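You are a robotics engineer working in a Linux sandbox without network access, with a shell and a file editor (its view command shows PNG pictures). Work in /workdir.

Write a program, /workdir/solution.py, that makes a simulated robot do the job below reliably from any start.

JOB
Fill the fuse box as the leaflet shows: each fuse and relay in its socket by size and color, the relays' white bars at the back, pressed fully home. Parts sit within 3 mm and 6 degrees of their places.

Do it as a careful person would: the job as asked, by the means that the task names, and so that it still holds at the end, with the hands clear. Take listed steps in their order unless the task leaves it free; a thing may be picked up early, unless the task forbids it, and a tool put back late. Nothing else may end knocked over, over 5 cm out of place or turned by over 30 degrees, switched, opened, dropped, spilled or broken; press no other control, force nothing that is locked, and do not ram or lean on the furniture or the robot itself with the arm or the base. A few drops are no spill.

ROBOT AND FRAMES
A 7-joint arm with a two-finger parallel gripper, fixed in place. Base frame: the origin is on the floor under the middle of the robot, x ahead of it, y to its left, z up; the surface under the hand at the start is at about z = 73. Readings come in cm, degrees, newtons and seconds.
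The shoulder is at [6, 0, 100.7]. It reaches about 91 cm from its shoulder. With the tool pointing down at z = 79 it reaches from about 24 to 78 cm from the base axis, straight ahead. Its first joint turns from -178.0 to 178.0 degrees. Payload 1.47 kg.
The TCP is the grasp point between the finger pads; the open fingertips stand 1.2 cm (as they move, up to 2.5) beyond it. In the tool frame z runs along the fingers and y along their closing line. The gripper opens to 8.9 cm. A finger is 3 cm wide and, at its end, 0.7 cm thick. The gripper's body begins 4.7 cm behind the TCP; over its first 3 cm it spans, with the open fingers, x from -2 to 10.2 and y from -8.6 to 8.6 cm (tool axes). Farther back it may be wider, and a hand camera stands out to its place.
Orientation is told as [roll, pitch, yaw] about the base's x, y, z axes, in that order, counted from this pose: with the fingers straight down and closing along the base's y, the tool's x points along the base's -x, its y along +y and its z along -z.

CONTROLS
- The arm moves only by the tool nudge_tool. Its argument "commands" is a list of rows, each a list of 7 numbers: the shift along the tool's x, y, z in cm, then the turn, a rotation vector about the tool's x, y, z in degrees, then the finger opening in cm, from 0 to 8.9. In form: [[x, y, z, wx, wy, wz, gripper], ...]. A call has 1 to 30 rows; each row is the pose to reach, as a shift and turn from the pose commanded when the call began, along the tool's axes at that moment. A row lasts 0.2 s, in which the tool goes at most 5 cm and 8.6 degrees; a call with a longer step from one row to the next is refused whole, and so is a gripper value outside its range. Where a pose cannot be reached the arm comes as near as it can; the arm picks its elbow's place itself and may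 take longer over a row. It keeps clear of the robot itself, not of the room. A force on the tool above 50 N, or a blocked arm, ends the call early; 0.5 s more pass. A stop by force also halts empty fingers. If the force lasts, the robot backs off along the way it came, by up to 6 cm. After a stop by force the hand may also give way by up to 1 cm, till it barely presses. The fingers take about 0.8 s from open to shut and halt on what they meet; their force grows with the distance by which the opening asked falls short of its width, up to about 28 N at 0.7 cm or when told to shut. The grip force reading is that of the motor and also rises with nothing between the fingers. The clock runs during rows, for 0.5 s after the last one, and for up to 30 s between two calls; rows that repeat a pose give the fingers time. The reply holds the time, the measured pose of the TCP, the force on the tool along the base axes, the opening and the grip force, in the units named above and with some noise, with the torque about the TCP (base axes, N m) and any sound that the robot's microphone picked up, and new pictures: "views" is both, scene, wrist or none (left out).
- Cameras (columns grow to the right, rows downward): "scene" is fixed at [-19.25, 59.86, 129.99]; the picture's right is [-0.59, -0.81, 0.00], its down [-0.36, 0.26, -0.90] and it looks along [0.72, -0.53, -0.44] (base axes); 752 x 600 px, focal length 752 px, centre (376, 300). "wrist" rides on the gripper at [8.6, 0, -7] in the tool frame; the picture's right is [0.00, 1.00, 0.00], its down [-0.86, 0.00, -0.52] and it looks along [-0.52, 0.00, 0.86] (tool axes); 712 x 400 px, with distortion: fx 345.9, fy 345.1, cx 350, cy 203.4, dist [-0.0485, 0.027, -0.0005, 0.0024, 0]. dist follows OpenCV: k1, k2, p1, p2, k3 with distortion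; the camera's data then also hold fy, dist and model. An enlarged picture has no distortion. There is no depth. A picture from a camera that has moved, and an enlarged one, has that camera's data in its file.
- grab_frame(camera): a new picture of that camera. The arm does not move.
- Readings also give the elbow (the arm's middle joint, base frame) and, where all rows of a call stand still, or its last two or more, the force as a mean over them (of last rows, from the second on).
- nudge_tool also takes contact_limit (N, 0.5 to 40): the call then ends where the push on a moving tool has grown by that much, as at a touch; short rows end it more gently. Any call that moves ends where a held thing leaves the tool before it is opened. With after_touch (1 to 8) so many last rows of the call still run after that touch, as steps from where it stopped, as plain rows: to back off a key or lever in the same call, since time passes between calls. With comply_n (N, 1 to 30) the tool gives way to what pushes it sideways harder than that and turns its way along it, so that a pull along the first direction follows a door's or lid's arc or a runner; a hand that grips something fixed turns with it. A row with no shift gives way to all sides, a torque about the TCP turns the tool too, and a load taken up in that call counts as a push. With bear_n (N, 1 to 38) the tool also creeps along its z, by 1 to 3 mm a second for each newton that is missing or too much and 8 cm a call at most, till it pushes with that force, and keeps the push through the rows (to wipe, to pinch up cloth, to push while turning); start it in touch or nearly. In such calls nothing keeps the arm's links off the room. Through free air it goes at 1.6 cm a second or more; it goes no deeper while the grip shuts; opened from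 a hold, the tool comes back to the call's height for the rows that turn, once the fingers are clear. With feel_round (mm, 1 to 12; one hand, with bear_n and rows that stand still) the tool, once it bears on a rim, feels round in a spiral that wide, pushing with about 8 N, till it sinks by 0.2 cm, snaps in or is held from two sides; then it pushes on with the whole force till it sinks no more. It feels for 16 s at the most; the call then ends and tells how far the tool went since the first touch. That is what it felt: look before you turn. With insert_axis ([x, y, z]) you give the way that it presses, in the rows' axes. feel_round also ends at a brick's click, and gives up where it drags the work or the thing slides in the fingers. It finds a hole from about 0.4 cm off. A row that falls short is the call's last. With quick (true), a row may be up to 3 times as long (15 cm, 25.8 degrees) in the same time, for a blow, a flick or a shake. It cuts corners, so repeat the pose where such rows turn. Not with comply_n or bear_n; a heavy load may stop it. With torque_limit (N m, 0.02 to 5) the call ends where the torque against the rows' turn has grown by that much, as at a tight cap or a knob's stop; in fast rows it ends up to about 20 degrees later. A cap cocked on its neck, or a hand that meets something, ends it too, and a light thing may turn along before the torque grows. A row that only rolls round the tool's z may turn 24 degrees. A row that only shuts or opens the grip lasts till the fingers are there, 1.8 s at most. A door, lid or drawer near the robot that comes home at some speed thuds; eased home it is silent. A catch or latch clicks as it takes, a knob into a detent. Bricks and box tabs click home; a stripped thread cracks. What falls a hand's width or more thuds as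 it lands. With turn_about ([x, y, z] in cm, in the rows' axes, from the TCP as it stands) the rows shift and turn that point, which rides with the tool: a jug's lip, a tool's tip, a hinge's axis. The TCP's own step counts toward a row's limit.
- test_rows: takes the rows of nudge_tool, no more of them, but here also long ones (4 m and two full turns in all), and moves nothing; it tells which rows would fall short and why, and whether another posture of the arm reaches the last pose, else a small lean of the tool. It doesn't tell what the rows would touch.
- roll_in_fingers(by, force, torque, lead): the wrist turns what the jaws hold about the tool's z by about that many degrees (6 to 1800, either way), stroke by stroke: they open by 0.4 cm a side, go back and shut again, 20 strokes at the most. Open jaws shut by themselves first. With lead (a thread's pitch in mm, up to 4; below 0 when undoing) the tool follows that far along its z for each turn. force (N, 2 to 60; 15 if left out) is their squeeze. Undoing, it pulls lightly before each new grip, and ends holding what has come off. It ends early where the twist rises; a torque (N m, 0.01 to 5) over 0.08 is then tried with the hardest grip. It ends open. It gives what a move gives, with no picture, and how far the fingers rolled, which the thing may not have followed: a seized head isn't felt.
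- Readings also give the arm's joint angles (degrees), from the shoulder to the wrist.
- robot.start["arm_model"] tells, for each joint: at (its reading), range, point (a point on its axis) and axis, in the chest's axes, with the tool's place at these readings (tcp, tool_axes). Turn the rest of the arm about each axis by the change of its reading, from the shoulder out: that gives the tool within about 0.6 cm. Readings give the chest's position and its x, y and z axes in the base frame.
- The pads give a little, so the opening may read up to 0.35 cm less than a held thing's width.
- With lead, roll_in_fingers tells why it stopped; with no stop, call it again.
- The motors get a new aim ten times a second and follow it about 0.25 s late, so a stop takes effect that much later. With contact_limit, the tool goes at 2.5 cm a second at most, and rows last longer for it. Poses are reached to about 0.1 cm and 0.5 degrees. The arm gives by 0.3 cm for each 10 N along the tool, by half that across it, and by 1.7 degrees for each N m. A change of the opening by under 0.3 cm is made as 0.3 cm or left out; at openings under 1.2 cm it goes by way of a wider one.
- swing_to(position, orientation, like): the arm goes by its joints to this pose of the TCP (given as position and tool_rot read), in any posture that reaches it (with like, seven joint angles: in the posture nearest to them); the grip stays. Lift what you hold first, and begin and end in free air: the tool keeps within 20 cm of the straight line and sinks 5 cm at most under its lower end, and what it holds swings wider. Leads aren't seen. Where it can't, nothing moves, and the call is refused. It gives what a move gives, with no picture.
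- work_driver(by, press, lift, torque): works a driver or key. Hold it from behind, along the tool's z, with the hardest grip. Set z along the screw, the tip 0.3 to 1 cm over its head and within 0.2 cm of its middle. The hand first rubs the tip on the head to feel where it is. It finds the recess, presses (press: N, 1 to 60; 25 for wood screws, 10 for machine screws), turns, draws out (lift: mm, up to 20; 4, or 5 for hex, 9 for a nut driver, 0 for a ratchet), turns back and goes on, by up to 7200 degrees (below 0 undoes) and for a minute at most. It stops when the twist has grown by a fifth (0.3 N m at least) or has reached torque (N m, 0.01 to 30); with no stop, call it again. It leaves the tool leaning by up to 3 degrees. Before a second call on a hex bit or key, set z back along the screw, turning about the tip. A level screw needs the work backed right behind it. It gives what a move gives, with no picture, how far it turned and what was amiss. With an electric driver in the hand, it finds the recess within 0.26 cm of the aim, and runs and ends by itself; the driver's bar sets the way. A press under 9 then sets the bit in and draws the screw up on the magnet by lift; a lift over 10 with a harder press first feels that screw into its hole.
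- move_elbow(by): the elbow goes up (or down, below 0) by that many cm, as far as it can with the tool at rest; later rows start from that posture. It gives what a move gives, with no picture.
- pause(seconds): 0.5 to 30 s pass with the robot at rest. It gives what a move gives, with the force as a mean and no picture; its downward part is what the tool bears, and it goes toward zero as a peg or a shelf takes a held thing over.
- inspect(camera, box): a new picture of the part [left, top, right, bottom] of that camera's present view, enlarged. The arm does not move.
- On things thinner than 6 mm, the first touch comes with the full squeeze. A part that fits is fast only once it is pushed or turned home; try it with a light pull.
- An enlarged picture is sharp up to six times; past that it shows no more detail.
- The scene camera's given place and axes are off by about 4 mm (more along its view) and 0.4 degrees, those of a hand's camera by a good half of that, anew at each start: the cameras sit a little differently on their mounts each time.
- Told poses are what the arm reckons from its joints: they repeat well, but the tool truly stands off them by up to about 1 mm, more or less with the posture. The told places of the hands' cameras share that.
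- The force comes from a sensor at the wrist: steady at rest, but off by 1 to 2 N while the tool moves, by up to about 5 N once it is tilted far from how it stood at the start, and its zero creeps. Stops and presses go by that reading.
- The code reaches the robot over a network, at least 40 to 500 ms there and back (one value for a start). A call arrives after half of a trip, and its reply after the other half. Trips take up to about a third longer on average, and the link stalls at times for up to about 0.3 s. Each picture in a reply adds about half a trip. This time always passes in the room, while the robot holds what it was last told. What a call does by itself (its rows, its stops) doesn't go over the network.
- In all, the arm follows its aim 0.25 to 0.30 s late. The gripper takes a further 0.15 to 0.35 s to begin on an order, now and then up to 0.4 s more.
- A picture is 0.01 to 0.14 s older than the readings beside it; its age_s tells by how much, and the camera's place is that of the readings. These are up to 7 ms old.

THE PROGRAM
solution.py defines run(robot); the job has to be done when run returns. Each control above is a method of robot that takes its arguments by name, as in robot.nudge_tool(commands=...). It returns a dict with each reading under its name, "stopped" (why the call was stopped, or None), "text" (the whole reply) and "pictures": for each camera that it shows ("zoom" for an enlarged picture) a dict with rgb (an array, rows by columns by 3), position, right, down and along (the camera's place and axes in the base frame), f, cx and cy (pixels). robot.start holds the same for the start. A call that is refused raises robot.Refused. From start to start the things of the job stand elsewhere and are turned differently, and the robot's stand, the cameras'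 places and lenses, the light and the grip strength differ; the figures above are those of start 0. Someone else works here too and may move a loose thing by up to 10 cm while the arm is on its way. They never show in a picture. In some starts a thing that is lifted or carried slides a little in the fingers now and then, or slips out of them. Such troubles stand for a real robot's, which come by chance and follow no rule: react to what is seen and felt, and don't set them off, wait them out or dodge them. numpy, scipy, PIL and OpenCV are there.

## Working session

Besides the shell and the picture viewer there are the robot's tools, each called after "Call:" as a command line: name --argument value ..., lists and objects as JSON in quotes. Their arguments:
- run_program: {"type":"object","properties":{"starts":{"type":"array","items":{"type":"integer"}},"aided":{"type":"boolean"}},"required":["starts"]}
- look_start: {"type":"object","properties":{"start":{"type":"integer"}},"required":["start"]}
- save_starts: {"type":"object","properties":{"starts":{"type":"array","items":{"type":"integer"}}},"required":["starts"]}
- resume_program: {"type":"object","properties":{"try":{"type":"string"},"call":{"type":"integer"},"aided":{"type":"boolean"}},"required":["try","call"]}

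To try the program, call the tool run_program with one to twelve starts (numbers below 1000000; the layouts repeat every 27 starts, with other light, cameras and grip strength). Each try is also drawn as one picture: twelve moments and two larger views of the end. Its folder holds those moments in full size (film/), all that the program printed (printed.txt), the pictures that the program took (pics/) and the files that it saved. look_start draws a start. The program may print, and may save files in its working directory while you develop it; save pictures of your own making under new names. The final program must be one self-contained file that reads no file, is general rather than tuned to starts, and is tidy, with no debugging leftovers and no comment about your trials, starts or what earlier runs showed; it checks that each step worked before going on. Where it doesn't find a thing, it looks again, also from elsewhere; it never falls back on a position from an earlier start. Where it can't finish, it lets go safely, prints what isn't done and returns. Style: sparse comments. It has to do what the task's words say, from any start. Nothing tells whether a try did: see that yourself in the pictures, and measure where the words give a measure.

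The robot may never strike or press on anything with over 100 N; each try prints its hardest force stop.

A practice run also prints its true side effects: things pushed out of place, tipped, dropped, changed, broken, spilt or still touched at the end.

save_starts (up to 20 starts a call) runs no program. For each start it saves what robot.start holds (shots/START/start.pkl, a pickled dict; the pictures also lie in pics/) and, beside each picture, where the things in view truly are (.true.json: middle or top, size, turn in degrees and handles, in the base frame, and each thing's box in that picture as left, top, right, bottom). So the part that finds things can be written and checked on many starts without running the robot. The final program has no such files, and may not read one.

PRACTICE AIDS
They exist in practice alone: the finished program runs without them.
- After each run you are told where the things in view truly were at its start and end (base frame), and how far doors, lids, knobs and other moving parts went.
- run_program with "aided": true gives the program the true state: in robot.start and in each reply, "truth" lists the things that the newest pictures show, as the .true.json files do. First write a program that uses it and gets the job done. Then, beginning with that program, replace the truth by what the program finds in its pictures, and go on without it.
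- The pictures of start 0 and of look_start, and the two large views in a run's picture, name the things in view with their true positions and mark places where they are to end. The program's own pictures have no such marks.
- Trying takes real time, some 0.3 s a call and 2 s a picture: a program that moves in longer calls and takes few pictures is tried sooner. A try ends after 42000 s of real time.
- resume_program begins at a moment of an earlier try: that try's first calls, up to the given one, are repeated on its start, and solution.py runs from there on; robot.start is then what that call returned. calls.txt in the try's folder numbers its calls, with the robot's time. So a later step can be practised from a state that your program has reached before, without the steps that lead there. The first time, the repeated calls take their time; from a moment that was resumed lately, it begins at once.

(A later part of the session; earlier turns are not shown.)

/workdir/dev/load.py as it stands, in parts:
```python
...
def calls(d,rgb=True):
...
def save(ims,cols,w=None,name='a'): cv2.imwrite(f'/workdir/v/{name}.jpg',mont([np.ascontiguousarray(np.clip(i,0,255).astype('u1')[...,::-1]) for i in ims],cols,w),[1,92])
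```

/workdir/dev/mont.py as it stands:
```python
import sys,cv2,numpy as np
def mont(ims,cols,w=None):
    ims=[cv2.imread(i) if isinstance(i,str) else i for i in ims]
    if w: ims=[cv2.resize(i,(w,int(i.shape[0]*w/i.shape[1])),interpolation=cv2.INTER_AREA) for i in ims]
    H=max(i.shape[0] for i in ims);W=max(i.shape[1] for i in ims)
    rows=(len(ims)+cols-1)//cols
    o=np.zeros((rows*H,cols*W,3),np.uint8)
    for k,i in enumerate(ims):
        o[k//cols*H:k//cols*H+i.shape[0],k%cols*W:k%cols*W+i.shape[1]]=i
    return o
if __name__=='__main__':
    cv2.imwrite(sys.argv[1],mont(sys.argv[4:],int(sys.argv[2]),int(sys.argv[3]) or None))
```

```bash
cd /workdir && wc -l src/*.py dev/*.py && cat src/a_geom.py src/b_things.py
```

```text
  101 src/a_geom.py
   67 src/b_things.py
  173 src/c_arm.py
  167 src/d_view.py
   59 dev/base0.py
   48 dev/cal0.py
   36 dev/collect.py
  508 dev/core.py
   27 dev/e1.py
   29 dev/e2.py
   31 dev/e3.py
   35 dev/e4.py
    8 dev/head.py
   25 dev/kin0.py
   18 dev/load.py
   12 dev/mont.py
   21 dev/ov.py
   25 dev/recorder.py
   12 dev/show.py
   14 dev/stats1.py
   20 dev/t1.py
 1436 total
"""Fills the fuse box with its relays and fuses. Lengths are in cm, poses are 4x4 matrices."""
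import itertools
from dataclasses import dataclass

import cv2
import numpy as np
from scipy import ndimage
from scipy.optimize import least_squares
from scipy.spatial.transform import Rotation

# ---------------------------------------------------------------- geometry

X, Y, Z = np.eye(3)
CORNERS = np.array(list(itertools.product((-1.0, 1.0), repeat=3)))


def norm(v):
    return np.linalg.norm(v, axis=-1)


def unit(v):
    return v / np.maximum(norm(v), 1e-9)[..., None]


def turn(axis, degrees):
    return Rotation.from_rotvec(np.multiply.outer(np.radians(degrees), axis)).as_matrix()


def pose(rotation=np.eye(3), position=(0, 0, 0)):
    shape = np.broadcast_shapes(np.shape(rotation)[:-2], np.shape(position)[:-1])
    T = np.zeros(shape + (4, 4))
    T[..., :3, :3], T[..., :3, 3], T[..., 3, 3] = rotation, position, 1
    return T


def flat_pose(x, y, z, yaw):
    return pose(turn(Z, yaw), (x, y, z))


def yaw_of(T):
    return np.degrees(np.arctan2(T[1, 0], T[0, 0]))


def inv(T):
    return np.linalg.inv(T)


def apply(T, points):
    points = np.asarray(points, float)
    if T.ndim == 2:
        return points @ T[:3, :3].T + T[:3, 3]
    return points @ np.swapaxes(T[..., :3, :3], -1, -2) + T[..., None, :3, 3]


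def shifted(T, by):
    return pose(T[..., :3, :3], T[..., :3, 3] + by)


def angle_between(A, B):
    cosine = ((A[..., :3, :3] * B[..., :3, :3]).sum((-1, -2)) - 1) / 2
    return np.degrees(np.arccos(np.clip(cosine, -1, 1)))


def grid(*axes):
    return np.stack(np.meshgrid(*axes, indexing="ij"), -1).reshape(-1, len(axes))


def block(low, high, T=np.eye(4)):
    """A solid cuboid, as the pose of its middle and its half sizes."""
    low, high = np.asarray(low, float), np.asarray(high, float)
    return T @ pose(position=(low + high) / 2), np.abs(high - low) / 2


def placed(T, solids):
    return [(T @ S, half) for S, half in solids]


def distance(points, solids):
    """Signed distance from each point to the nearest solid."""
    points = np.asarray(points, np.float32)
    flat = np.ascontiguousarray(points.reshape(-1, 3).T)
    best = np.full(flat.shape[1], 99, np.float32)
    for T, half in solids:
        T = T.astype(np.float32)
        d = np.abs(T[:3, :3].T @ (flat - T[:3, 3:])) - half.astype(np.float32)[:, None]
        best = np.minimum(best, np.sqrt((np.maximum(d, 0) ** 2).sum(0)) + np.minimum(d.max(0), 0))
    return best.reshape(points.shape[:-1])


def hidden(eye, points, solids):
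    """Whether a solid lies between the eye and each point."""
    result = np.zeros(len(points), bool)
    for T, half in solids:
        start = ((eye - T[:3, 3]) @ T[:3, :3]).reshape(-1, 3).T
        ray = T[:3, :3].T @ (points - eye).T + 1e-9
        a, b = (-half[:, None] - start) / ray, (half[:, None] - start) / ray
        enter, leave = np.minimum(a, b).max(0), np.maximum(a, b).min(0)
        result |= (enter < leave) & (enter < 1) & (leave > 0)
    return result


# ---------------------------------------------------------------- the things

@dataclass(frozen=True)
class Kind:
    """A part's shape. Its origin lies under the middle of its body, with z up and the bar at +x."""
    name: str
    size: tuple
    pin: float
    blades: tuple  # x, y, width along x, width along y
    window: tuple = None

    @property
    def keyed(self):
        return self.window is None

    @property
    def middle(self):
        return Z * self.size[2] / 2

    @property
    def body(self):
        return pose(position=self.middle), np.array(self.size) / 2

    @property
    def prongs(self):
        return [block((x - a / 2, y - b / 2, -self.pin), (x + a / 2, y + b / 2, 0))
                for x, y, a, b in self.blades]

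    @property
    def solids(self):
        tips = np.concatenate([apply(T, CORNERS * half) for T, half in self.prongs])
        return [self.body, block(tips.min(0), tips.max(0))]


LARGE = Kind("large relay", (2.8, 2.8, 2.55), 1.15,
             ((0, 0.84, 0.63, 0.08), (0, -0.84, 0.63, 0.08),
              (0.84, 0, 0.08, 0.63), (-0.8, 0, 0.63, 0.08)))
SMALL = Kind("small relay", (2.3, 1.55, 2.6), 1.1,
             ((0.7, 0.45, 0.48, 0.08), (0.7, -0.45, 0.48, 0.08),
              (0, 0, 0.08, 0.63), (-0.75, 0, 0.08, 0.63)))
CARTRIDGE = Kind("cartridge fuse", (1.7, 1.3, 2.0), 1.1,
                 ((0, 0.36, 0.8, 0.08), (0, -0.36, 0.8, 0.08)), (0.75, 0.8))
MAXI = Kind("maxi fuse", (2.9, 0.9, 2.15), 1.25,
            ((0.815, 0, 0.8, 0.08), (-0.815, 0, 0.8, 0.08)), (1.3, 0.86))

# The leaflet's steps: the kind, its row's place on the box, the pitch, the colours from the left.
STEPS = ((LARGE, 6.2, 5.2, ("black", "grey", "grey", "black")),
         (SMALL, 2.0, 5.2, ("blue", "black", "blue", "black")),
         (CARTRIDGE, -1.8, 3.4, ("pink", "green", "red", "pink", "yellow", "green")),
         (MAXI, -6.0, 3.4, ("orange", "yellow", "blue", "green", "orange", "yellow")))


@dataclass(eq=False)
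class Socket:
    kind: Kind
    colour: str
    number: int
    place: np.ndarray


SOCKETS = [Socket(kind, colour, i + 1, np.array([x, pitch * ((len(colours) - 1) / 2 - i), 0]))
           for kind, x, pitch, colours in STEPS for i, colour in enumerate(colours)]

TABLE_GUESS = 73.0
BOX_HALF, BOX_HEIGHT = np.array([9.05, 11.0]), 4.2
```

```bash
cd /workdir && cat src/c_arm.py src/d_view.py
```

```text
# ---------------------------------------------------------------- the arm

class Trouble(Exception):
    """A step did not work."""


class Chain:
    """The arm's kinematics, for many postures at a time."""

    def __init__(self, start):
        model, chest = start["arm_model"], np.array(start["chest position"])
        self.zero, self.range = np.radians(model["at"]), np.radians(model["range"])
        self.points, self.axes = np.array(model["point"]) + chest, unit(np.array(model["axis"]))
        rotation = Rotation.from_matrix(np.transpose(model["tool_axes"])).as_matrix()
        self.tool = pose(rotation, model["tcp"] + chest)

    def forward(self, q):
        """The tool's poses, and each joint's point and axis."""
        T, points, axes = np.tile(np.eye(4), (len(q), 1, 1)), [], []
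        for point, axis, angle in zip(self.points, self.axes, (q - self.zero).T):
            points.append(T[:, :3, :3] @ point + T[:, :3, 3])
            axes.append(T[:, :3, :3] @ axis)
            R = turn(axis, np.degrees(angle))
            T = T @ pose(R, point - R @ point)
        return T @ self.tool, np.stack(points, 1), np.stack(axes, 1)

    def solve(self, goals, q, rounds=30):
        """Postures near q that reach the goals, with the elbow up and the joints off their ends."""
        low = self.range[:, 0] + np.radians([15, 10, 15, 20, 18, 12, 20])
        high = self.range[:, 1] - np.radians([15, 10, 15, 15, 18, 30, 20])
        swivel = np.diag([0, 0, 1e-4, 0, 0, 0, 0])
        q = np.array(np.broadcast_to(q, (len(goals), 7)))
        for i in range(rounds):
            T, points, axes = self.forward(q)
            twist = Rotation.from_matrix(goals[:, :3, :3] @ T[:, :3, :3].swapaxes(1, 2)).as_rotvec()
            error = np.c_[(goals[:, :3, 3] - T[:, :3, 3]) / 25, twist]
            J = np.concatenate([np.cross(axes, T[:, None, :3, 3] - points) / 25, axes], 2)
            over = np.clip(q, low, high) - q
            damping = 2e-4 + 0.05 * norm(error)[:, None] + 0.3 * (over != 0)
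            A = J @ J.swapaxes(1, 2) + swivel + damping[:, None] * np.eye(7)
            b = J @ error[..., None] + (0.3 * over - q @ swivel)[..., None]
            step = np.linalg.solve(A, b)[..., 0]
            q += step / np.maximum(1, np.abs(step).max(1, keepdims=True) / 0.5)
        return q, norm(error) < 0.008

    def postures(self, goals):
        """Several postures for each goal, with a cost that is infinite where one falls short."""
        wrists = np.array([(0, 1, -2.1), (0, 1, 0), (0, 1, 2.1), (2, -0.8, -1.6), (2, -0.8, 1.6),
                           (-2, -0.8, -1.6), (-2, -0.8, 1.6)])
        many = np.repeat(goals, len(wrists), 0)
        away = many[:, :3, 3] - 22 * many[:, :3, 2] - self.points[0]
        q = np.zeros((len(many), 7))
        q[:, 0], q[:, 1], q[:, 3] = np.arctan2(away[:, 1], away[:, 0]), 0.4, 1.7
        q[:, 4:] = np.tile(wrists, (len(goals), 1))
        q, reached = self.solve(many, q)
        a = np.abs(np.degrees(q))
        cost = (a[:, 2] / 40 + np.maximum(a[:, 4] - 80, 0) / 50 + np.maximum(a[:, 6] - 125, 0) / 40
                + np.maximum(45 - a[:, 3], 0) / 15 + np.maximum(a[:, 3] - 150, 0) / 10)
        return q.reshape(len(goals), -1, 7), np.where(reached, cost, np.inf).reshape(len(goals), -1)

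    def links(self, q):
        """Points along the forearm and the wrist."""
        T, points, axes = self.forward(q)
        elbow, wrist = points[:, 3], points[:, 5]
        flange = T[:, :3, 3] - 24.7 * T[:, :3, 2]
        share = np.linspace(0, 1, 9)[:, None, None]
        return np.concatenate([elbow + share * (wrist - elbow), wrist - share * 20 * axes[:, 4],
                               wrist + share[::4] * (flange - wrist)]).swapaxes(0, 1)


def fingertip(gap):
    """How far the fingertips stand beyond the TCP."""
    return np.sqrt(5.5 ** 2 - (gap / 2 - 0.9) ** 2) - 3.0


def finger_solids(gap):
    tip, y = fingertip(gap), gap / 2
    shapes = (((-1.5, y, tip - 4.1), (1.5, y + 0.7, tip)),
              ((-0.8, y + 0.7, tip - 4.1), (0.8, y + 1.35, tip - 0.8)),
              ((-1.55, y + 0.2, tip - 7.2), (1.55, y + 1.7, tip - 3.9)),
              ((-0.9, y + 1.7, tip - 7.2), (0.9, y + 3.0, tip - 4.8)),
              ((-0.9, y + 3.0, tip - 9.0), (0.9, y + 4.3, tip - 6.0)))
    return [block(np.multiply(low, (1, side, 1)), np.multiply(high, (1, side, 1)))
            for low, high in shapes for side in (-1, 1)]


def skin(solids, spacing):
    """Points all over the solids' faces."""
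    points = []
    for T, half in solids:
        inside = grid(*[np.linspace(-1, 1, int(np.ceil(2 * h / spacing)) + 1) for h in half])
        points.append(apply(T, inside[np.abs(inside).max(1) == 1] * half))
    return np.concatenate(points)


PALM = np.concatenate([
    skin([block((-2.2, -5.2, -8), (2.2, 5.2, -4.7)), block((-5.8, -1.6, -12), (-3.6, 1.6, -8)),
          block((-1.2, -1.3, -2.5), (1.2, 1.3, 0.1), pose(turn(Y, -31), (8.6, 0, -7))),
          block((-7.5, -0.5, -2), (0, 0.5, -1), pose(turn(Y, -31), (8.6, 0, -7)))], 1.4),
    skin([block((-3.2, -5.2, -15), (3.2, 5.2, -8)), block((-3.6, -3.6, -28), (3.6, 3.6, -15))], 2.6)])


class Arm:
    """The robot's controls in terms of poses."""

    def __init__(self, robot):
        self.robot, self.chain = robot, Chain(robot.start)
        self.read(robot.start)
        self.opening = min(self.gap, 8.9)
        self.lens = np.zeros(9)
        self.frame = robot.grab_frame(camera="wrist")["pictures"]["wrist"]
        self.mount = inv(self.T) @ View(self.frame).T

    def read(self, reply):
        rotation = Rotation.from_euler("xyz", reply["tool_rot"], degrees=True).as_matrix()
        self.T = pose(rotation @ np.diag([-1, 1, -1]), reply["position"])
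        self.q, self.gap = np.radians(reply["joint angles"]), reply["finger_gap"]
        self.force, self.stopped = np.array(reply["wrist_force"]), reply["stopped"]
        self.heard = str(reply.get("heard") or "")

    @property
    def position(self):
        return self.T[:3, 3]

    def rows(self, rows, **options):
        commands = [[float(v) for v in (*row, self.opening)] for row in rows]
        self.read(self.robot.nudge_tool(commands=commands, **options))

    def line(self, goal, step=3.0, settle=0, **options):
        change = inv(self.T) @ goal
        row = np.r_[change[:3, 3], Rotation.from_matrix(change[:3, :3]).as_rotvec(degrees=True)]
        count = int(np.clip(np.ceil(max(norm(row[:3]) / step, norm(row[3:]) / 7)), 1, 30 - settle))
        self.rows([row * min(1, (i + 1) / count) for i in range(count + settle)], **options)

    def shift(self, by, **options):
        self.line(shifted(self.T, by), **options)

    def swing(self, goal, q):
        angles = Rotation.from_matrix(goal[:3, :3] @ np.diag([-1, 1, -1])).as_euler("xyz", degrees=True)
        self.read(self.robot.swing_to(position=goal[:3, 3].tolist(), orientation=angles.tolist(),
                                      like=np.degrees(q).tolist()))

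    def grip(self, opening):
        self.opening = opening
        self.rows(np.zeros((3, 6)))

    def rest(self):
        self.read(self.robot.pause(seconds=0.5))

    def camera_at(self, T):
        """The wrist camera as it would stand with the tool at T."""
        C = T @ self.mount
        told = dict(self.frame, right=C[:3, 0], down=C[:3, 1], along=C[:3, 2], position=C[:3, 3])
        return View(told, self.lens, placed(T, finger_solids(self.gap)))

    def picture(self):
        told = self.robot.grab_frame(camera="wrist")["pictures"]["wrist"]
        return View(told, self.lens, placed(self.T, finger_solids(self.gap)))

    def close_up(self, point, radius):
        camera = self.camera_at(self.T)
        size = camera.size
        share = np.clip(2 * radius * camera.f[0] / camera.depth(point) / size[1], 1 / 6, 1)
        half = size * share / 2
        middle = np.clip(camera.project(point), half, size - half)
        box = [int(round(v)) for v in (*(middle - half), *(middle + half))]
        told = self.robot.inspect(camera="wrist", box=box)["pictures"]["zoom"]
        return View(told, self.lens, camera.fingers, self.frame["f"])

    def overview(self):
        return View(self.robot.grab_frame(camera="scene")["pictures"]["scene"])


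# ---------------------------------------------------------------- pictures

class View:
    """A picture and its camera. The lens corrects the told place, axes, focal length and centre."""

    def __init__(self, told, lens=np.zeros(9), fingers=(), plain_f=None):
        self.told, self.rgb, self.fingers = told, told["rgb"], list(fingers)
        self.zoom = told["f"] / (plain_f or told["f"])
        self.size = np.array(self.rgb.shape[1::-1])
        self.dist = np.array(told["dist"] if told.get("dist") is not None else np.zeros(5), float)
        self.correct(lens)

    def correct(self, lens):
        told = self.told
        axes = Rotation.from_matrix(np.transpose([told["right"], told["down"], told["along"]]))
        error = Rotation.from_rotvec(lens[3:6], degrees=True)
        self.T = pose(axes.as_matrix(), told["position"]) @ pose(error.as_matrix(), lens[:3])
        self.eye = self.T[:3, 3]
        self.f = np.array([told["f"], told.get("fy") or told["f"]]) * (1 + lens[6] / 100)
        self.centre = np.array([told["cx"], told["cy"]]) - 0.5 + lens[7:] * self.zoom

    def depth(self, points):
        return (points - self.eye) @ self.T[:3, 2]

    def project(self, points):
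        local = (points - self.eye) @ self.T[:3, :3]
        depth = np.maximum(local[..., 2], 0.1)
        x, y = local[..., 0] / depth, local[..., 1] / depth
        if self.dist.any():
            k1, k2, p1, p2, k3 = self.dist
            x, y = np.clip(x, -1.6, 1.6), np.clip(y, -1.2, 1.2)
            r = x * x + y * y
            x, y = (x * k + 2 * p1 * x * y + p2 * (r + 2 * x * x),
                    y * k + 2 * p2 * x * y + p1 * (r + 2 * y * y))
        return np.stack([x, y], -1) * self.f + self.centre

    def on_plane(self, pixels, z):
        flat = (np.reshape(pixels, (-1, 1, 2)) - self.centre) / self.f
        flat = cv2.undistortPoints(flat, np.eye(3), self.dist)[:, 0]
        rays = np.c_[flat, np.ones(len(flat))] @ self.T[:3, :3].T
        return self.eye + rays * (z - self.eye[2]) / np.minimum(rays[:, 2:], -1e-3)

    def shows(self, points, border=2):
        pixels = self.project(points)
        return ((pixels > border) & (pixels < self.size - 1 - border)).all(-1) & (self.depth(points) > 1)

    def sample(self, points, image=None):
        """The colours at a two-dimensional array of points."""
        return cv2.remap(self.rgb if image is None else image, self.project(points).astype(np.float32),
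                         None, cv2.INTER_LINEAR, borderMode=cv2.BORDER_REPLICATE).astype(np.float32)

    def cover(self, solids, grow=0.0):
        """The pixels that the solids cover."""
        mask = np.zeros(self.rgb.shape[:2], np.uint8)
        for T, half in solids:
            points = skin([(T, half + grow)], 6)
            pixels = self.project(points[self.depth(points) > 0.5])
            if len(pixels) > 2:
                hull = cv2.convexHull(np.clip(pixels * 8, -8e4, 8e4).astype(np.int32))
                cv2.fillConvexPoly(mask, hull, 1, shift=3)
        return mask > 0


def sheet(T, half, scale):
    """A raster of points on the xy plane of T, with rows along x."""
    nx, ny = np.round(np.multiply(half, scale)).astype(int)
    points = grid(np.arange(-nx, nx + 1) / scale, np.arange(-ny, ny + 1) / scale, [0])
    return apply(T, points).reshape(2 * nx + 1, 2 * ny + 1, 3)


def blur(image, sigma):
    return cv2.GaussianBlur(np.asarray(image, np.float32), (0, 0), sigma)


def summit(scores):
    """The highest score and its offset from the middle of the array, to a fraction of a cell."""
    at = np.unravel_index(scores.argmax(), scores.shape)
    offset = at - (np.array(scores.shape) - 1) / 2
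    for axis, (line, i) in enumerate(((scores[:, at[1]], at[0]), (scores[at[0]], at[1]))):
        if 0 < i < len(line) - 1:
            a, b, c = line[i - 1:i + 2]
            offset[axis] += 0.5 * (a - c) / min(a - 2 * b + c, -1e-9)
    return scores[at], offset


# ---------------------------------------------------------------- finding the box

def socket_marks(kind, points, soft):
    """How light the print round a socket is at these points of its frame."""
    def inside(x, y, a, b):
        d = np.maximum(np.abs(points[..., 0] - x) - a / 2, np.abs(points[..., 1] - y) - b / 2)
        return np.clip(0.5 - d / soft, 0, 1)

    a, b, _ = kind.size
    marks = inside(0, -0.02, a + 0.3, b + 0.3) - inside(0, -0.02, a + 0.14, b + 0.14)
    if kind.keyed:
        marks += inside(a / 2 + 0.3, 0, 0.22, b - 0.28)
    for x, y, a, b in kind.blades:
        marks += 0.6 * inside(x, y, a + 0.27, b + 0.27) - 0.8 * inside(x, y, a + 0.12, b + 0.12)
    return marks.astype(np.float32)


def find_box(view, z):
    """The pose of the box's top in one picture, and how well it matches."""
    def band(image):
        return blur(image, 1.0) - blur(image, 4.0)

    scale = 4
    points = sheet(np.eye(4), (16, 16), scale)
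    drawing = np.where((np.abs(points[..., :2]) < BOX_HALF).all(-1), 0, 0.3)
    for socket in SOCKETS:
        local = points - socket.place
        label = (np.abs(local[..., 0] + socket.kind.size[0] / 2 + 0.6) < 0.3) & (np.abs(local[..., 1]) < 0.8)
        drawing += socket_marks(socket.kind, local, 1 / scale) + 0.4 * label
    area = flat_pose(60, 0, z, 0)
    points = sheet(area, (48, 70), 2 * scale)
    image = cv2.pyrDown(np.log(view.sample(points).mean(-1) + 30))
    image = np.clip(band(image), -0.1, 0.1) * view.shows(points[::2, ::2])
    image += np.random.default_rng(0).normal(0, 0.01, image.shape).astype(np.float32)
    found = []
    for yaw in range(-180, 180, 3):
        template = band(ndimage.rotate(drawing, yaw, reshape=False, order=1, mode="nearest"))
        scores = cv2.matchTemplate(image, np.clip(template, -0.08, 0.08), cv2.TM_CCORR_NORMED)
        score, offset = summit(scores)
        found.append((score, area @ flat_pose(*offset / scale, 0, yaw)))
    return max(found, key=lambda item: item[0])


def sight_sockets(view, box, sockets, reach, blockers=()):
    """The sockets that the picture shows: their places on the box and their pixels."""
    places, pixels, scale = [], [], 30
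    for socket in sockets:
        T, half = box @ pose(position=socket.place), np.array(socket.kind.size[:2]) / 2 + 0.28
        rim = sheet(T, half, 1).reshape(-1, 3)
        if not view.shows(rim).all() or hidden(view.eye, rim, view.fingers + list(blockers)).mean() > 0.2:
            continue
        template = blur(socket_marks(socket.kind, sheet(np.eye(4), half, scale), 1 / scale), 1.0)
        image = view.sample(sheet(T, half + reach, scale)).mean(-1)
        score, offset = summit(cv2.matchTemplate(image, template, cv2.TM_CCOEFF_NORMED))
        if score > 0.55:
            places.append(socket.place)
            pixels.append(view.project(apply(T, (*offset / scale, 0))))
    return np.reshape(places, (-1, 3)), np.reshape(pixels, (-1, 2))


def calibrate(views, box, lens, reach):
    """The box's pose and the camera's errors that best explain the sockets in all the views."""
    sights = [sight_sockets(view, box, SOCKETS, reach) for view in views]
    if sum(len(places) for places, _ in sights) < 6 * len(views):
        raise Trouble("the box's sockets are not in view")
    spread = np.array([0.3, 0.3, 0.3, 0.3, 0.3, 0.3, 1.0, 1.0, 1.0])

    def misfit(v):
        errors = [0.03 * v[4:] / spread, [0.03 * (v[2] - box[2, 3])]]
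        for view, (places, pixels) in zip(views, sights):
            view.correct(v[4:])
            points = apply(flat_pose(*v[:4]), places)
            errors.append(((view.project(points) - pixels) * view.depth(points)[:, None] / view.f).ravel())
        return np.concatenate(errors)

    best = least_squares(misfit, np.r_[box[:3, 3], yaw_of(box), lens], loss="soft_l1", f_scale=0.03).x
    if np.median(np.abs(misfit(best))) > 0.06:
        raise Trouble("the box's sockets do not fit its shape")
    return flat_pose(*best[:4]), best[4:]
```

```bash
cd /workdir && cat dev/build.sh dev/recorder.py dev/load.py dev/collect.py; ls runs; ls runs/011_start0 | head; cat shots/0/pics/*scene*.true.json | head -60
```

```text
#!/bin/bash
# build.sh [extra dev files]: concatenates src into dev/core.py and solution.py
cd /workdir; cat src/*.py > dev/core.py; cat dev/core.py "$@" > solution.py


# ---- dev: recorder
import pickle as _pk, time as _time
_LOG = []
def log(*a):
    if not _LOG: _LOG.append(open('log.txt', 'w')); np.set_printoptions(precision=2, suppress=True, linewidth=200)
    print(*a, file=_LOG[0], flush=True)
class Rec:
    def __init__(s, robot):
        s.robot, s.start, s.Refused, s.n, s.tag = robot, robot.start, robot.Refused, 0, ''
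        s.f = open('calls.pkl', 'wb'); s.put('start', {}, robot.start)
    def put(s, name, k, r):
        r = dict(r); r['pictures'] = {c: {a: b for a, b in p.items() if a != 'rgb'} for c, p in r.get('pictures', {}).items()}
        s.last = r
        _pk.dump((s.n, name, k, r, s.tag), s.f); s.f.flush()
    def __getattr__(s, name):
        def call(**k):
            s.n += 1
            try:
                r = getattr(s.robot, name)(**k)
            except s.Refused as e:
                s.put(name, k, {'refused': str(e)}); log('   REFUSED', s.n, name, str(e)[:100]); raise
            s.put(name, k, r); return r
        return call
import sys,pickle,glob,time,os;sys.path.insert(0,'/workdir/dev')
import cv2,numpy as np
from mont import mont
np.set_printoptions(precision=2,suppress=True,linewidth=200)
def calls(d,rgb=True):
    out=[];f=open(d+'/calls.pkl','rb')
    while True:
        try: out.append(pickle.load(f))
        except Exception: break
    P=sorted((p for p in glob.glob(d+'/pics/*.png') if '/000_' not in p),key=lambda p:(int(os.path.basename(p).split('_')[0]),p));i=0
    for n,name,k,r,tag in out[1:]:
        for c in sorted(r['pictures']):
            if i<len(P):
                r['pictures'][c]['file']=P[i]
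                if rgb: r['pictures'][c]['rgb']=np.ascontiguousarray(cv2.imread(P[i])[...,::-1])
            i+=1
    return out
def save(ims,cols,w=None,name='a'): cv2.imwrite(f'/workdir/v/{name}.jpg',mont([np.ascontiguousarray(np.clip(i,0,255).astype('u1')[...,::-1]) for i in ims],cols,w),[1,92])
def run(robot):
    robot = Rec(robot); arm = Arm(robot)
    def aim(eye, at, rolls=(0, 180)):
        z = unit(np.array(at, float) - eye); x = unit(Y - z * (z @ Y)); C = np.c_[x, np.cross(z, x), z]
        return np.array([pose(C @ turn(Z, r), eye) @ inv(arm.mount) for r in rolls])
    def go(G):
        q, c = arm.chain.postures(G); c = c + .2 * np.abs(q - arm.q).max(-1)
        for k in np.argsort(c.ravel())[:6]:
            i, j = np.unravel_index(k, c.shape)
            if c[i, j] < 99:
                try:
                    arm.swing(G[i], q[i, j]); arm.rest(); log(np.degrees(q[i, j]).round(), np.degrees(arm.q - q[i, j]).round(), arm.stopped); return True
                except robot.Refused: pass
        log('no way', G[0, :3, 3]); return False
    arm.opening = 0; arm.shift(Z * 4, settle=3)
    for y in (0, 25, -25):
        go(aim(np.array([50., y, 116]), [58, y, 77])); robot.tag = 'first'; v = arm.picture()
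        s, box = find_box(v, 77.2); log(s, box[:3, 3])
        if s > .35: break
    B = lambda *p: apply(box, p)
    robot.tag = 'leaf'
    for y in (-12, 12):
        go(aim(B(-8, y, 34), B(26, 0, 8))); arm.picture(); arm.close_up(B(26, 0, 8), 17)
    robot.tag = 'cal'
    for eye, at, rolls in (((-3, 0, 30), (0, 0, 0), (180,)), ((5, 0, 17), (-3, 0, 0), (180,)), ((-2, 15, 13), (-2, -1, 0), None), ((-2, -15, 13), (-2, 1, 0), None), ((-12, 0, 16), (1, 0, 0), (0,))):
        G = aim(B(*eye), B(*at), rolls or (90, -90))
        if rolls is None: G = G[[G[:, 2, 2].argmin()]]
        go(G); arm.picture(); arm.close_up(B(*at), 6)
    for x, dx, sg in ((-22, 0, 1), (-6, 0, -1), (6, 7, 1)):
        for y in np.array([-39, -15, 15, 39]) * sg:
            if not go(aim(B(x, y, 27), B(x + dx, y, -4.2))): continue
            robot.tag = 'survey'; v = arm.picture()
            for t in robot.last['truth']:
                c = np.array(t['centre'])
                if ('relay' in t['name'] or t['name'].endswith('fuse')) and v.shows(c, 20) and not hidden(v.eye, c[None], v.fingers)[0] and norm(c[:2] - v.eye[:2]) < 25:
                    robot.tag = ('part', t); arm.close_up(c, 3.3)
002_start1
004_start0
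005_start0
006_start0
007_start0
008_start0
009_start0
010_start1
010_start18
011_start0
011_start11
011_start14
011_start16
011_start19
011_start2
011_start26
011_start3
011_start4
011_start5
011_start6
011_start7
calls.pkl
calls.txt
film
film.png
log.txt
pics
printed.txt
solution.py
{"time_s": 0.0, "things": [{"name": "black large relay", "centre": [48.9, -42.5, 74.4], "size": [2.8, 2.8, 3.7], "yaw": 113.0, "tilt": 90, "foot_top_z": [73.0, 75.8], "box": [609, 287, 631, 311]}, {"name": "grey large relay", "centre": [58.5, -34.3, 75.5], "size": [2.8, 2.8, 3.7], "yaw": 90.0, "tilt": 0, "foot_top_z": [73.7, 77.4], "box": [533, 274, 557, 296]}, {"name": "grey large relay", "centre": [58.5, 28.5, 75.5], "size": [2.8, 2.8, 3.7], "yaw": 180.0, "tilt": 0, "foot_top_z": [73.7, 77.4], "box": [195, 391, 226, 424]}, {"name": "black large relay", "centre": [64.1, 22.7, 75.5], "size": [2.8, 2.8, 3.7], "yaw": 180.0, "tilt": 0, "foot_top_z": [73.7, 77.4], "box": [217, 360, 246, 390]}, {"name": "blue small relay", "centre": [71.8, -21.5, 73.8], "size": [2.3, 1.6, 3.7], "yaw": -83.0, "tilt": 90, "foot_top_z": [73.0, 74.5], "box": [426, 283, 449, 299]}, {"name": "black small relay", "centre": [41.8, 31.8, 73.8], "size": [2.3, 1.6, 3.7], "yaw": -17.0, "tilt": 90, "foot_top_z": [73.0, 74.5], "box": [233, 488, 270, 516]}, {"name": "blue small relay", "centre": [79.3, -37.1, 73.8], "size": [2.3, 1.6, 3.7], "yaw": 56.0, "tilt": 90, "foot_top_z": [73.0, 74.5], "box": [465, 250, 479, 263]}, {"name": "black small relay", "centre": [64.1, 28.5, 75.5], "size": [2.3, 1.6, 3.7], "yaw": 90.0, "tilt": 0, "foot_top_z": [73.7, 77.4], "box": [180, 376, 203, 402]}, {"name": "pink cartridge fuse", "centre": [78.6, -25.1, 73.6], "size": [1.7, 1.3, 3.1], "yaw": 94.0, "tilt": 90, "foot_top_z": [73.0, 74.3], "box":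 [419, 267, 435, 278]}, {"name": "green cartridge fuse", "centre": [68.4, 40.5, 73.6], "size": [1.7, 1.3, 3.1], "yaw": 155.0, "tilt": 90, "foot_top_z": [73.0, 74.3], "box": [79, 413, 107, 430]}, {"name": "red cartridge fuse", "centre": [55.1, 45.6, 73.6], "size": [1.7, 1.3, 3.1], "yaw": 69.0, "tilt": 90, "foot_top_z": [73.0, 74.3], "box": [78, 476, 96, 502]}, {"name": "pink cartridge fuse", "centre": [63.6, 42.2, 73.6], "size": [1.7, 1.3, 3.1], "yaw": 50.0, "tilt": 90, "foot_top_z": [73.0, 74.3], "box": [84, 432, 104, 453]}, {"name": "yellow cartridge fuse", "centre": [39.0, 4.9, 73.6], "size": [1.7, 1.3, 3.1], "yaw": 91.0, "tilt": 90, "foot_top_z": [73.0, 74.3], "box": [437, 418, 460, 439]}, {"name": "green cartridge fuse", "centre": [62.6, 15.7, 73.6], "size": [1.7, 1.3, 3.1], "yaw": -74.0, "tilt": 90, "foot_top_z": [73.0, 74.3], "box": [272, 372, 294, 388]}, {"name": "orange maxi fuse", "centre": [48.3, -30.7, 73.4], "size": [2.9, 0.9, 3.4], "yaw": 165.0, "tilt": 90, "foot_top_z": [73.0, 73.9], "box": [562, 319, 589, 334]}, {"name": "yellow maxi fuse", "centre": [58.5, -22.7, 75.3], "size": [2.9, 0.9, 3.4], "yaw": -90.0, "tilt": 0, "foot_top_z": [73.6, 77.0], "box": [489, 294, 505, 312]}]}
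```

```bash
cd /workdir && cat > dev/t2.py <<'E'
from load import *
import sys
d=sys.argv[1]; tag=sys.argv[2]
C=calls(d)
ims=[p['rgb'] for n,name,k,r,t in C[1:] if (t==tag or (isinstance(t,tuple) and tag=='part')) for p in r['pictures'].values()]
print(len(ims),[i.shape for i in ims[:4]])
save(ims[:int(sys.argv[5]) if len(sys.argv)>5 else 99],int(sys.argv[3]),int(sys.argv[4]))
E
cd dev && python t2.py ../runs/011_start2 survey 3 660; cat ../runs/011_start2/log.txt
```

```text
12 [(400, 712, 3), (400, 712, 3), (400, 712, 3), (400, 712, 3)]
[ -0. -38.  -0. 155.   1.  20.  -1.] [ 1.  0. -1. -0. -1.  0.  1.] None
0.45717922 [59.16 -0.1  77.2 ]
[-32.  17.  -0. 145. -49. -72.  23.] [-74.  54.  91.  11.  43.  37. -82.] None
[ 32.  17.   0. 145.  48. -72. -23.] [-0. -0.  0. -0. -0.  0.  0.] None
[ -0. -16.  -0. 151.   1.   8.  -1.] [-0. -0.  0.  0.  1.  0. -1.] None
[ -0.  11.   0. 124.   0.  40.  -0.] [-1.  0.  1. -0. -0.  0.  0.] None
[ 12.  18.   0. 111. -23.  57. -64.] [-3.  0.  3. -0. -1.  0.  0.] None
[-13.  18.  -0. 112.  23.  57.  63.] [ 2.  0. -3. -0.  1.  0. -1.] None
[-19.  37.  31.  85. 157. -56.  17.] [-1.  0.  2.  0. -2. -0.  2.] None
[-64.  -4.  -0. 132.  41.  45. -92.] [ 4.  0. -4. -0. -0.  0.  0.] None
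[ -56.  -18.   -0.  146. -139.  -41.   96.] [-1. -0.  1.  0.  1. -0. -1.] None
[ 55. -19.   0. 147. 140. -41. -97.] [-2. -0.  1.  0.  0.  1. -0.] None
[ 64.  -4.  -0. 133. -41.  45.  92.] [-10.  -0.   9.   0.   1.  -1.  -1.] None
[ 47.  11.  -0. 116. -39.  37.  75.] [-2.  0.  2. -0. -0.  0. -0.] None
[ 19. -14.   0. 148. -31.  19.  47.] [-0.  0.  0.  0.  1. -0. -1.] None
[-20. -14.  -0. 148.  32.  20. -48.] [ 2.  0. -2.  0. -1. -0.  1.] None
[-47.  12.   0. 115.  39.  38. -75.] [ 1. -0. -1.  0.  0. -0. -0.] None
[-38.  29.   0.  96.  57.  31. -83.] [-1. -0.  1.  0. -0. -0. -0.] None
[-11.  11.   0. 123.  72.   8. -79.] [-1. -0.  1.  0. -0. -0. -0.] None
[ 10.  11.  -0. 124. -72.   7.  79.] [ 4. -0. -4.  0.  2. -0. -2.] None
[ 38.  28.  -0.  97. -57.  30.  83.] [-0.  0. -0. -0.  0. -0. -0.] None
```

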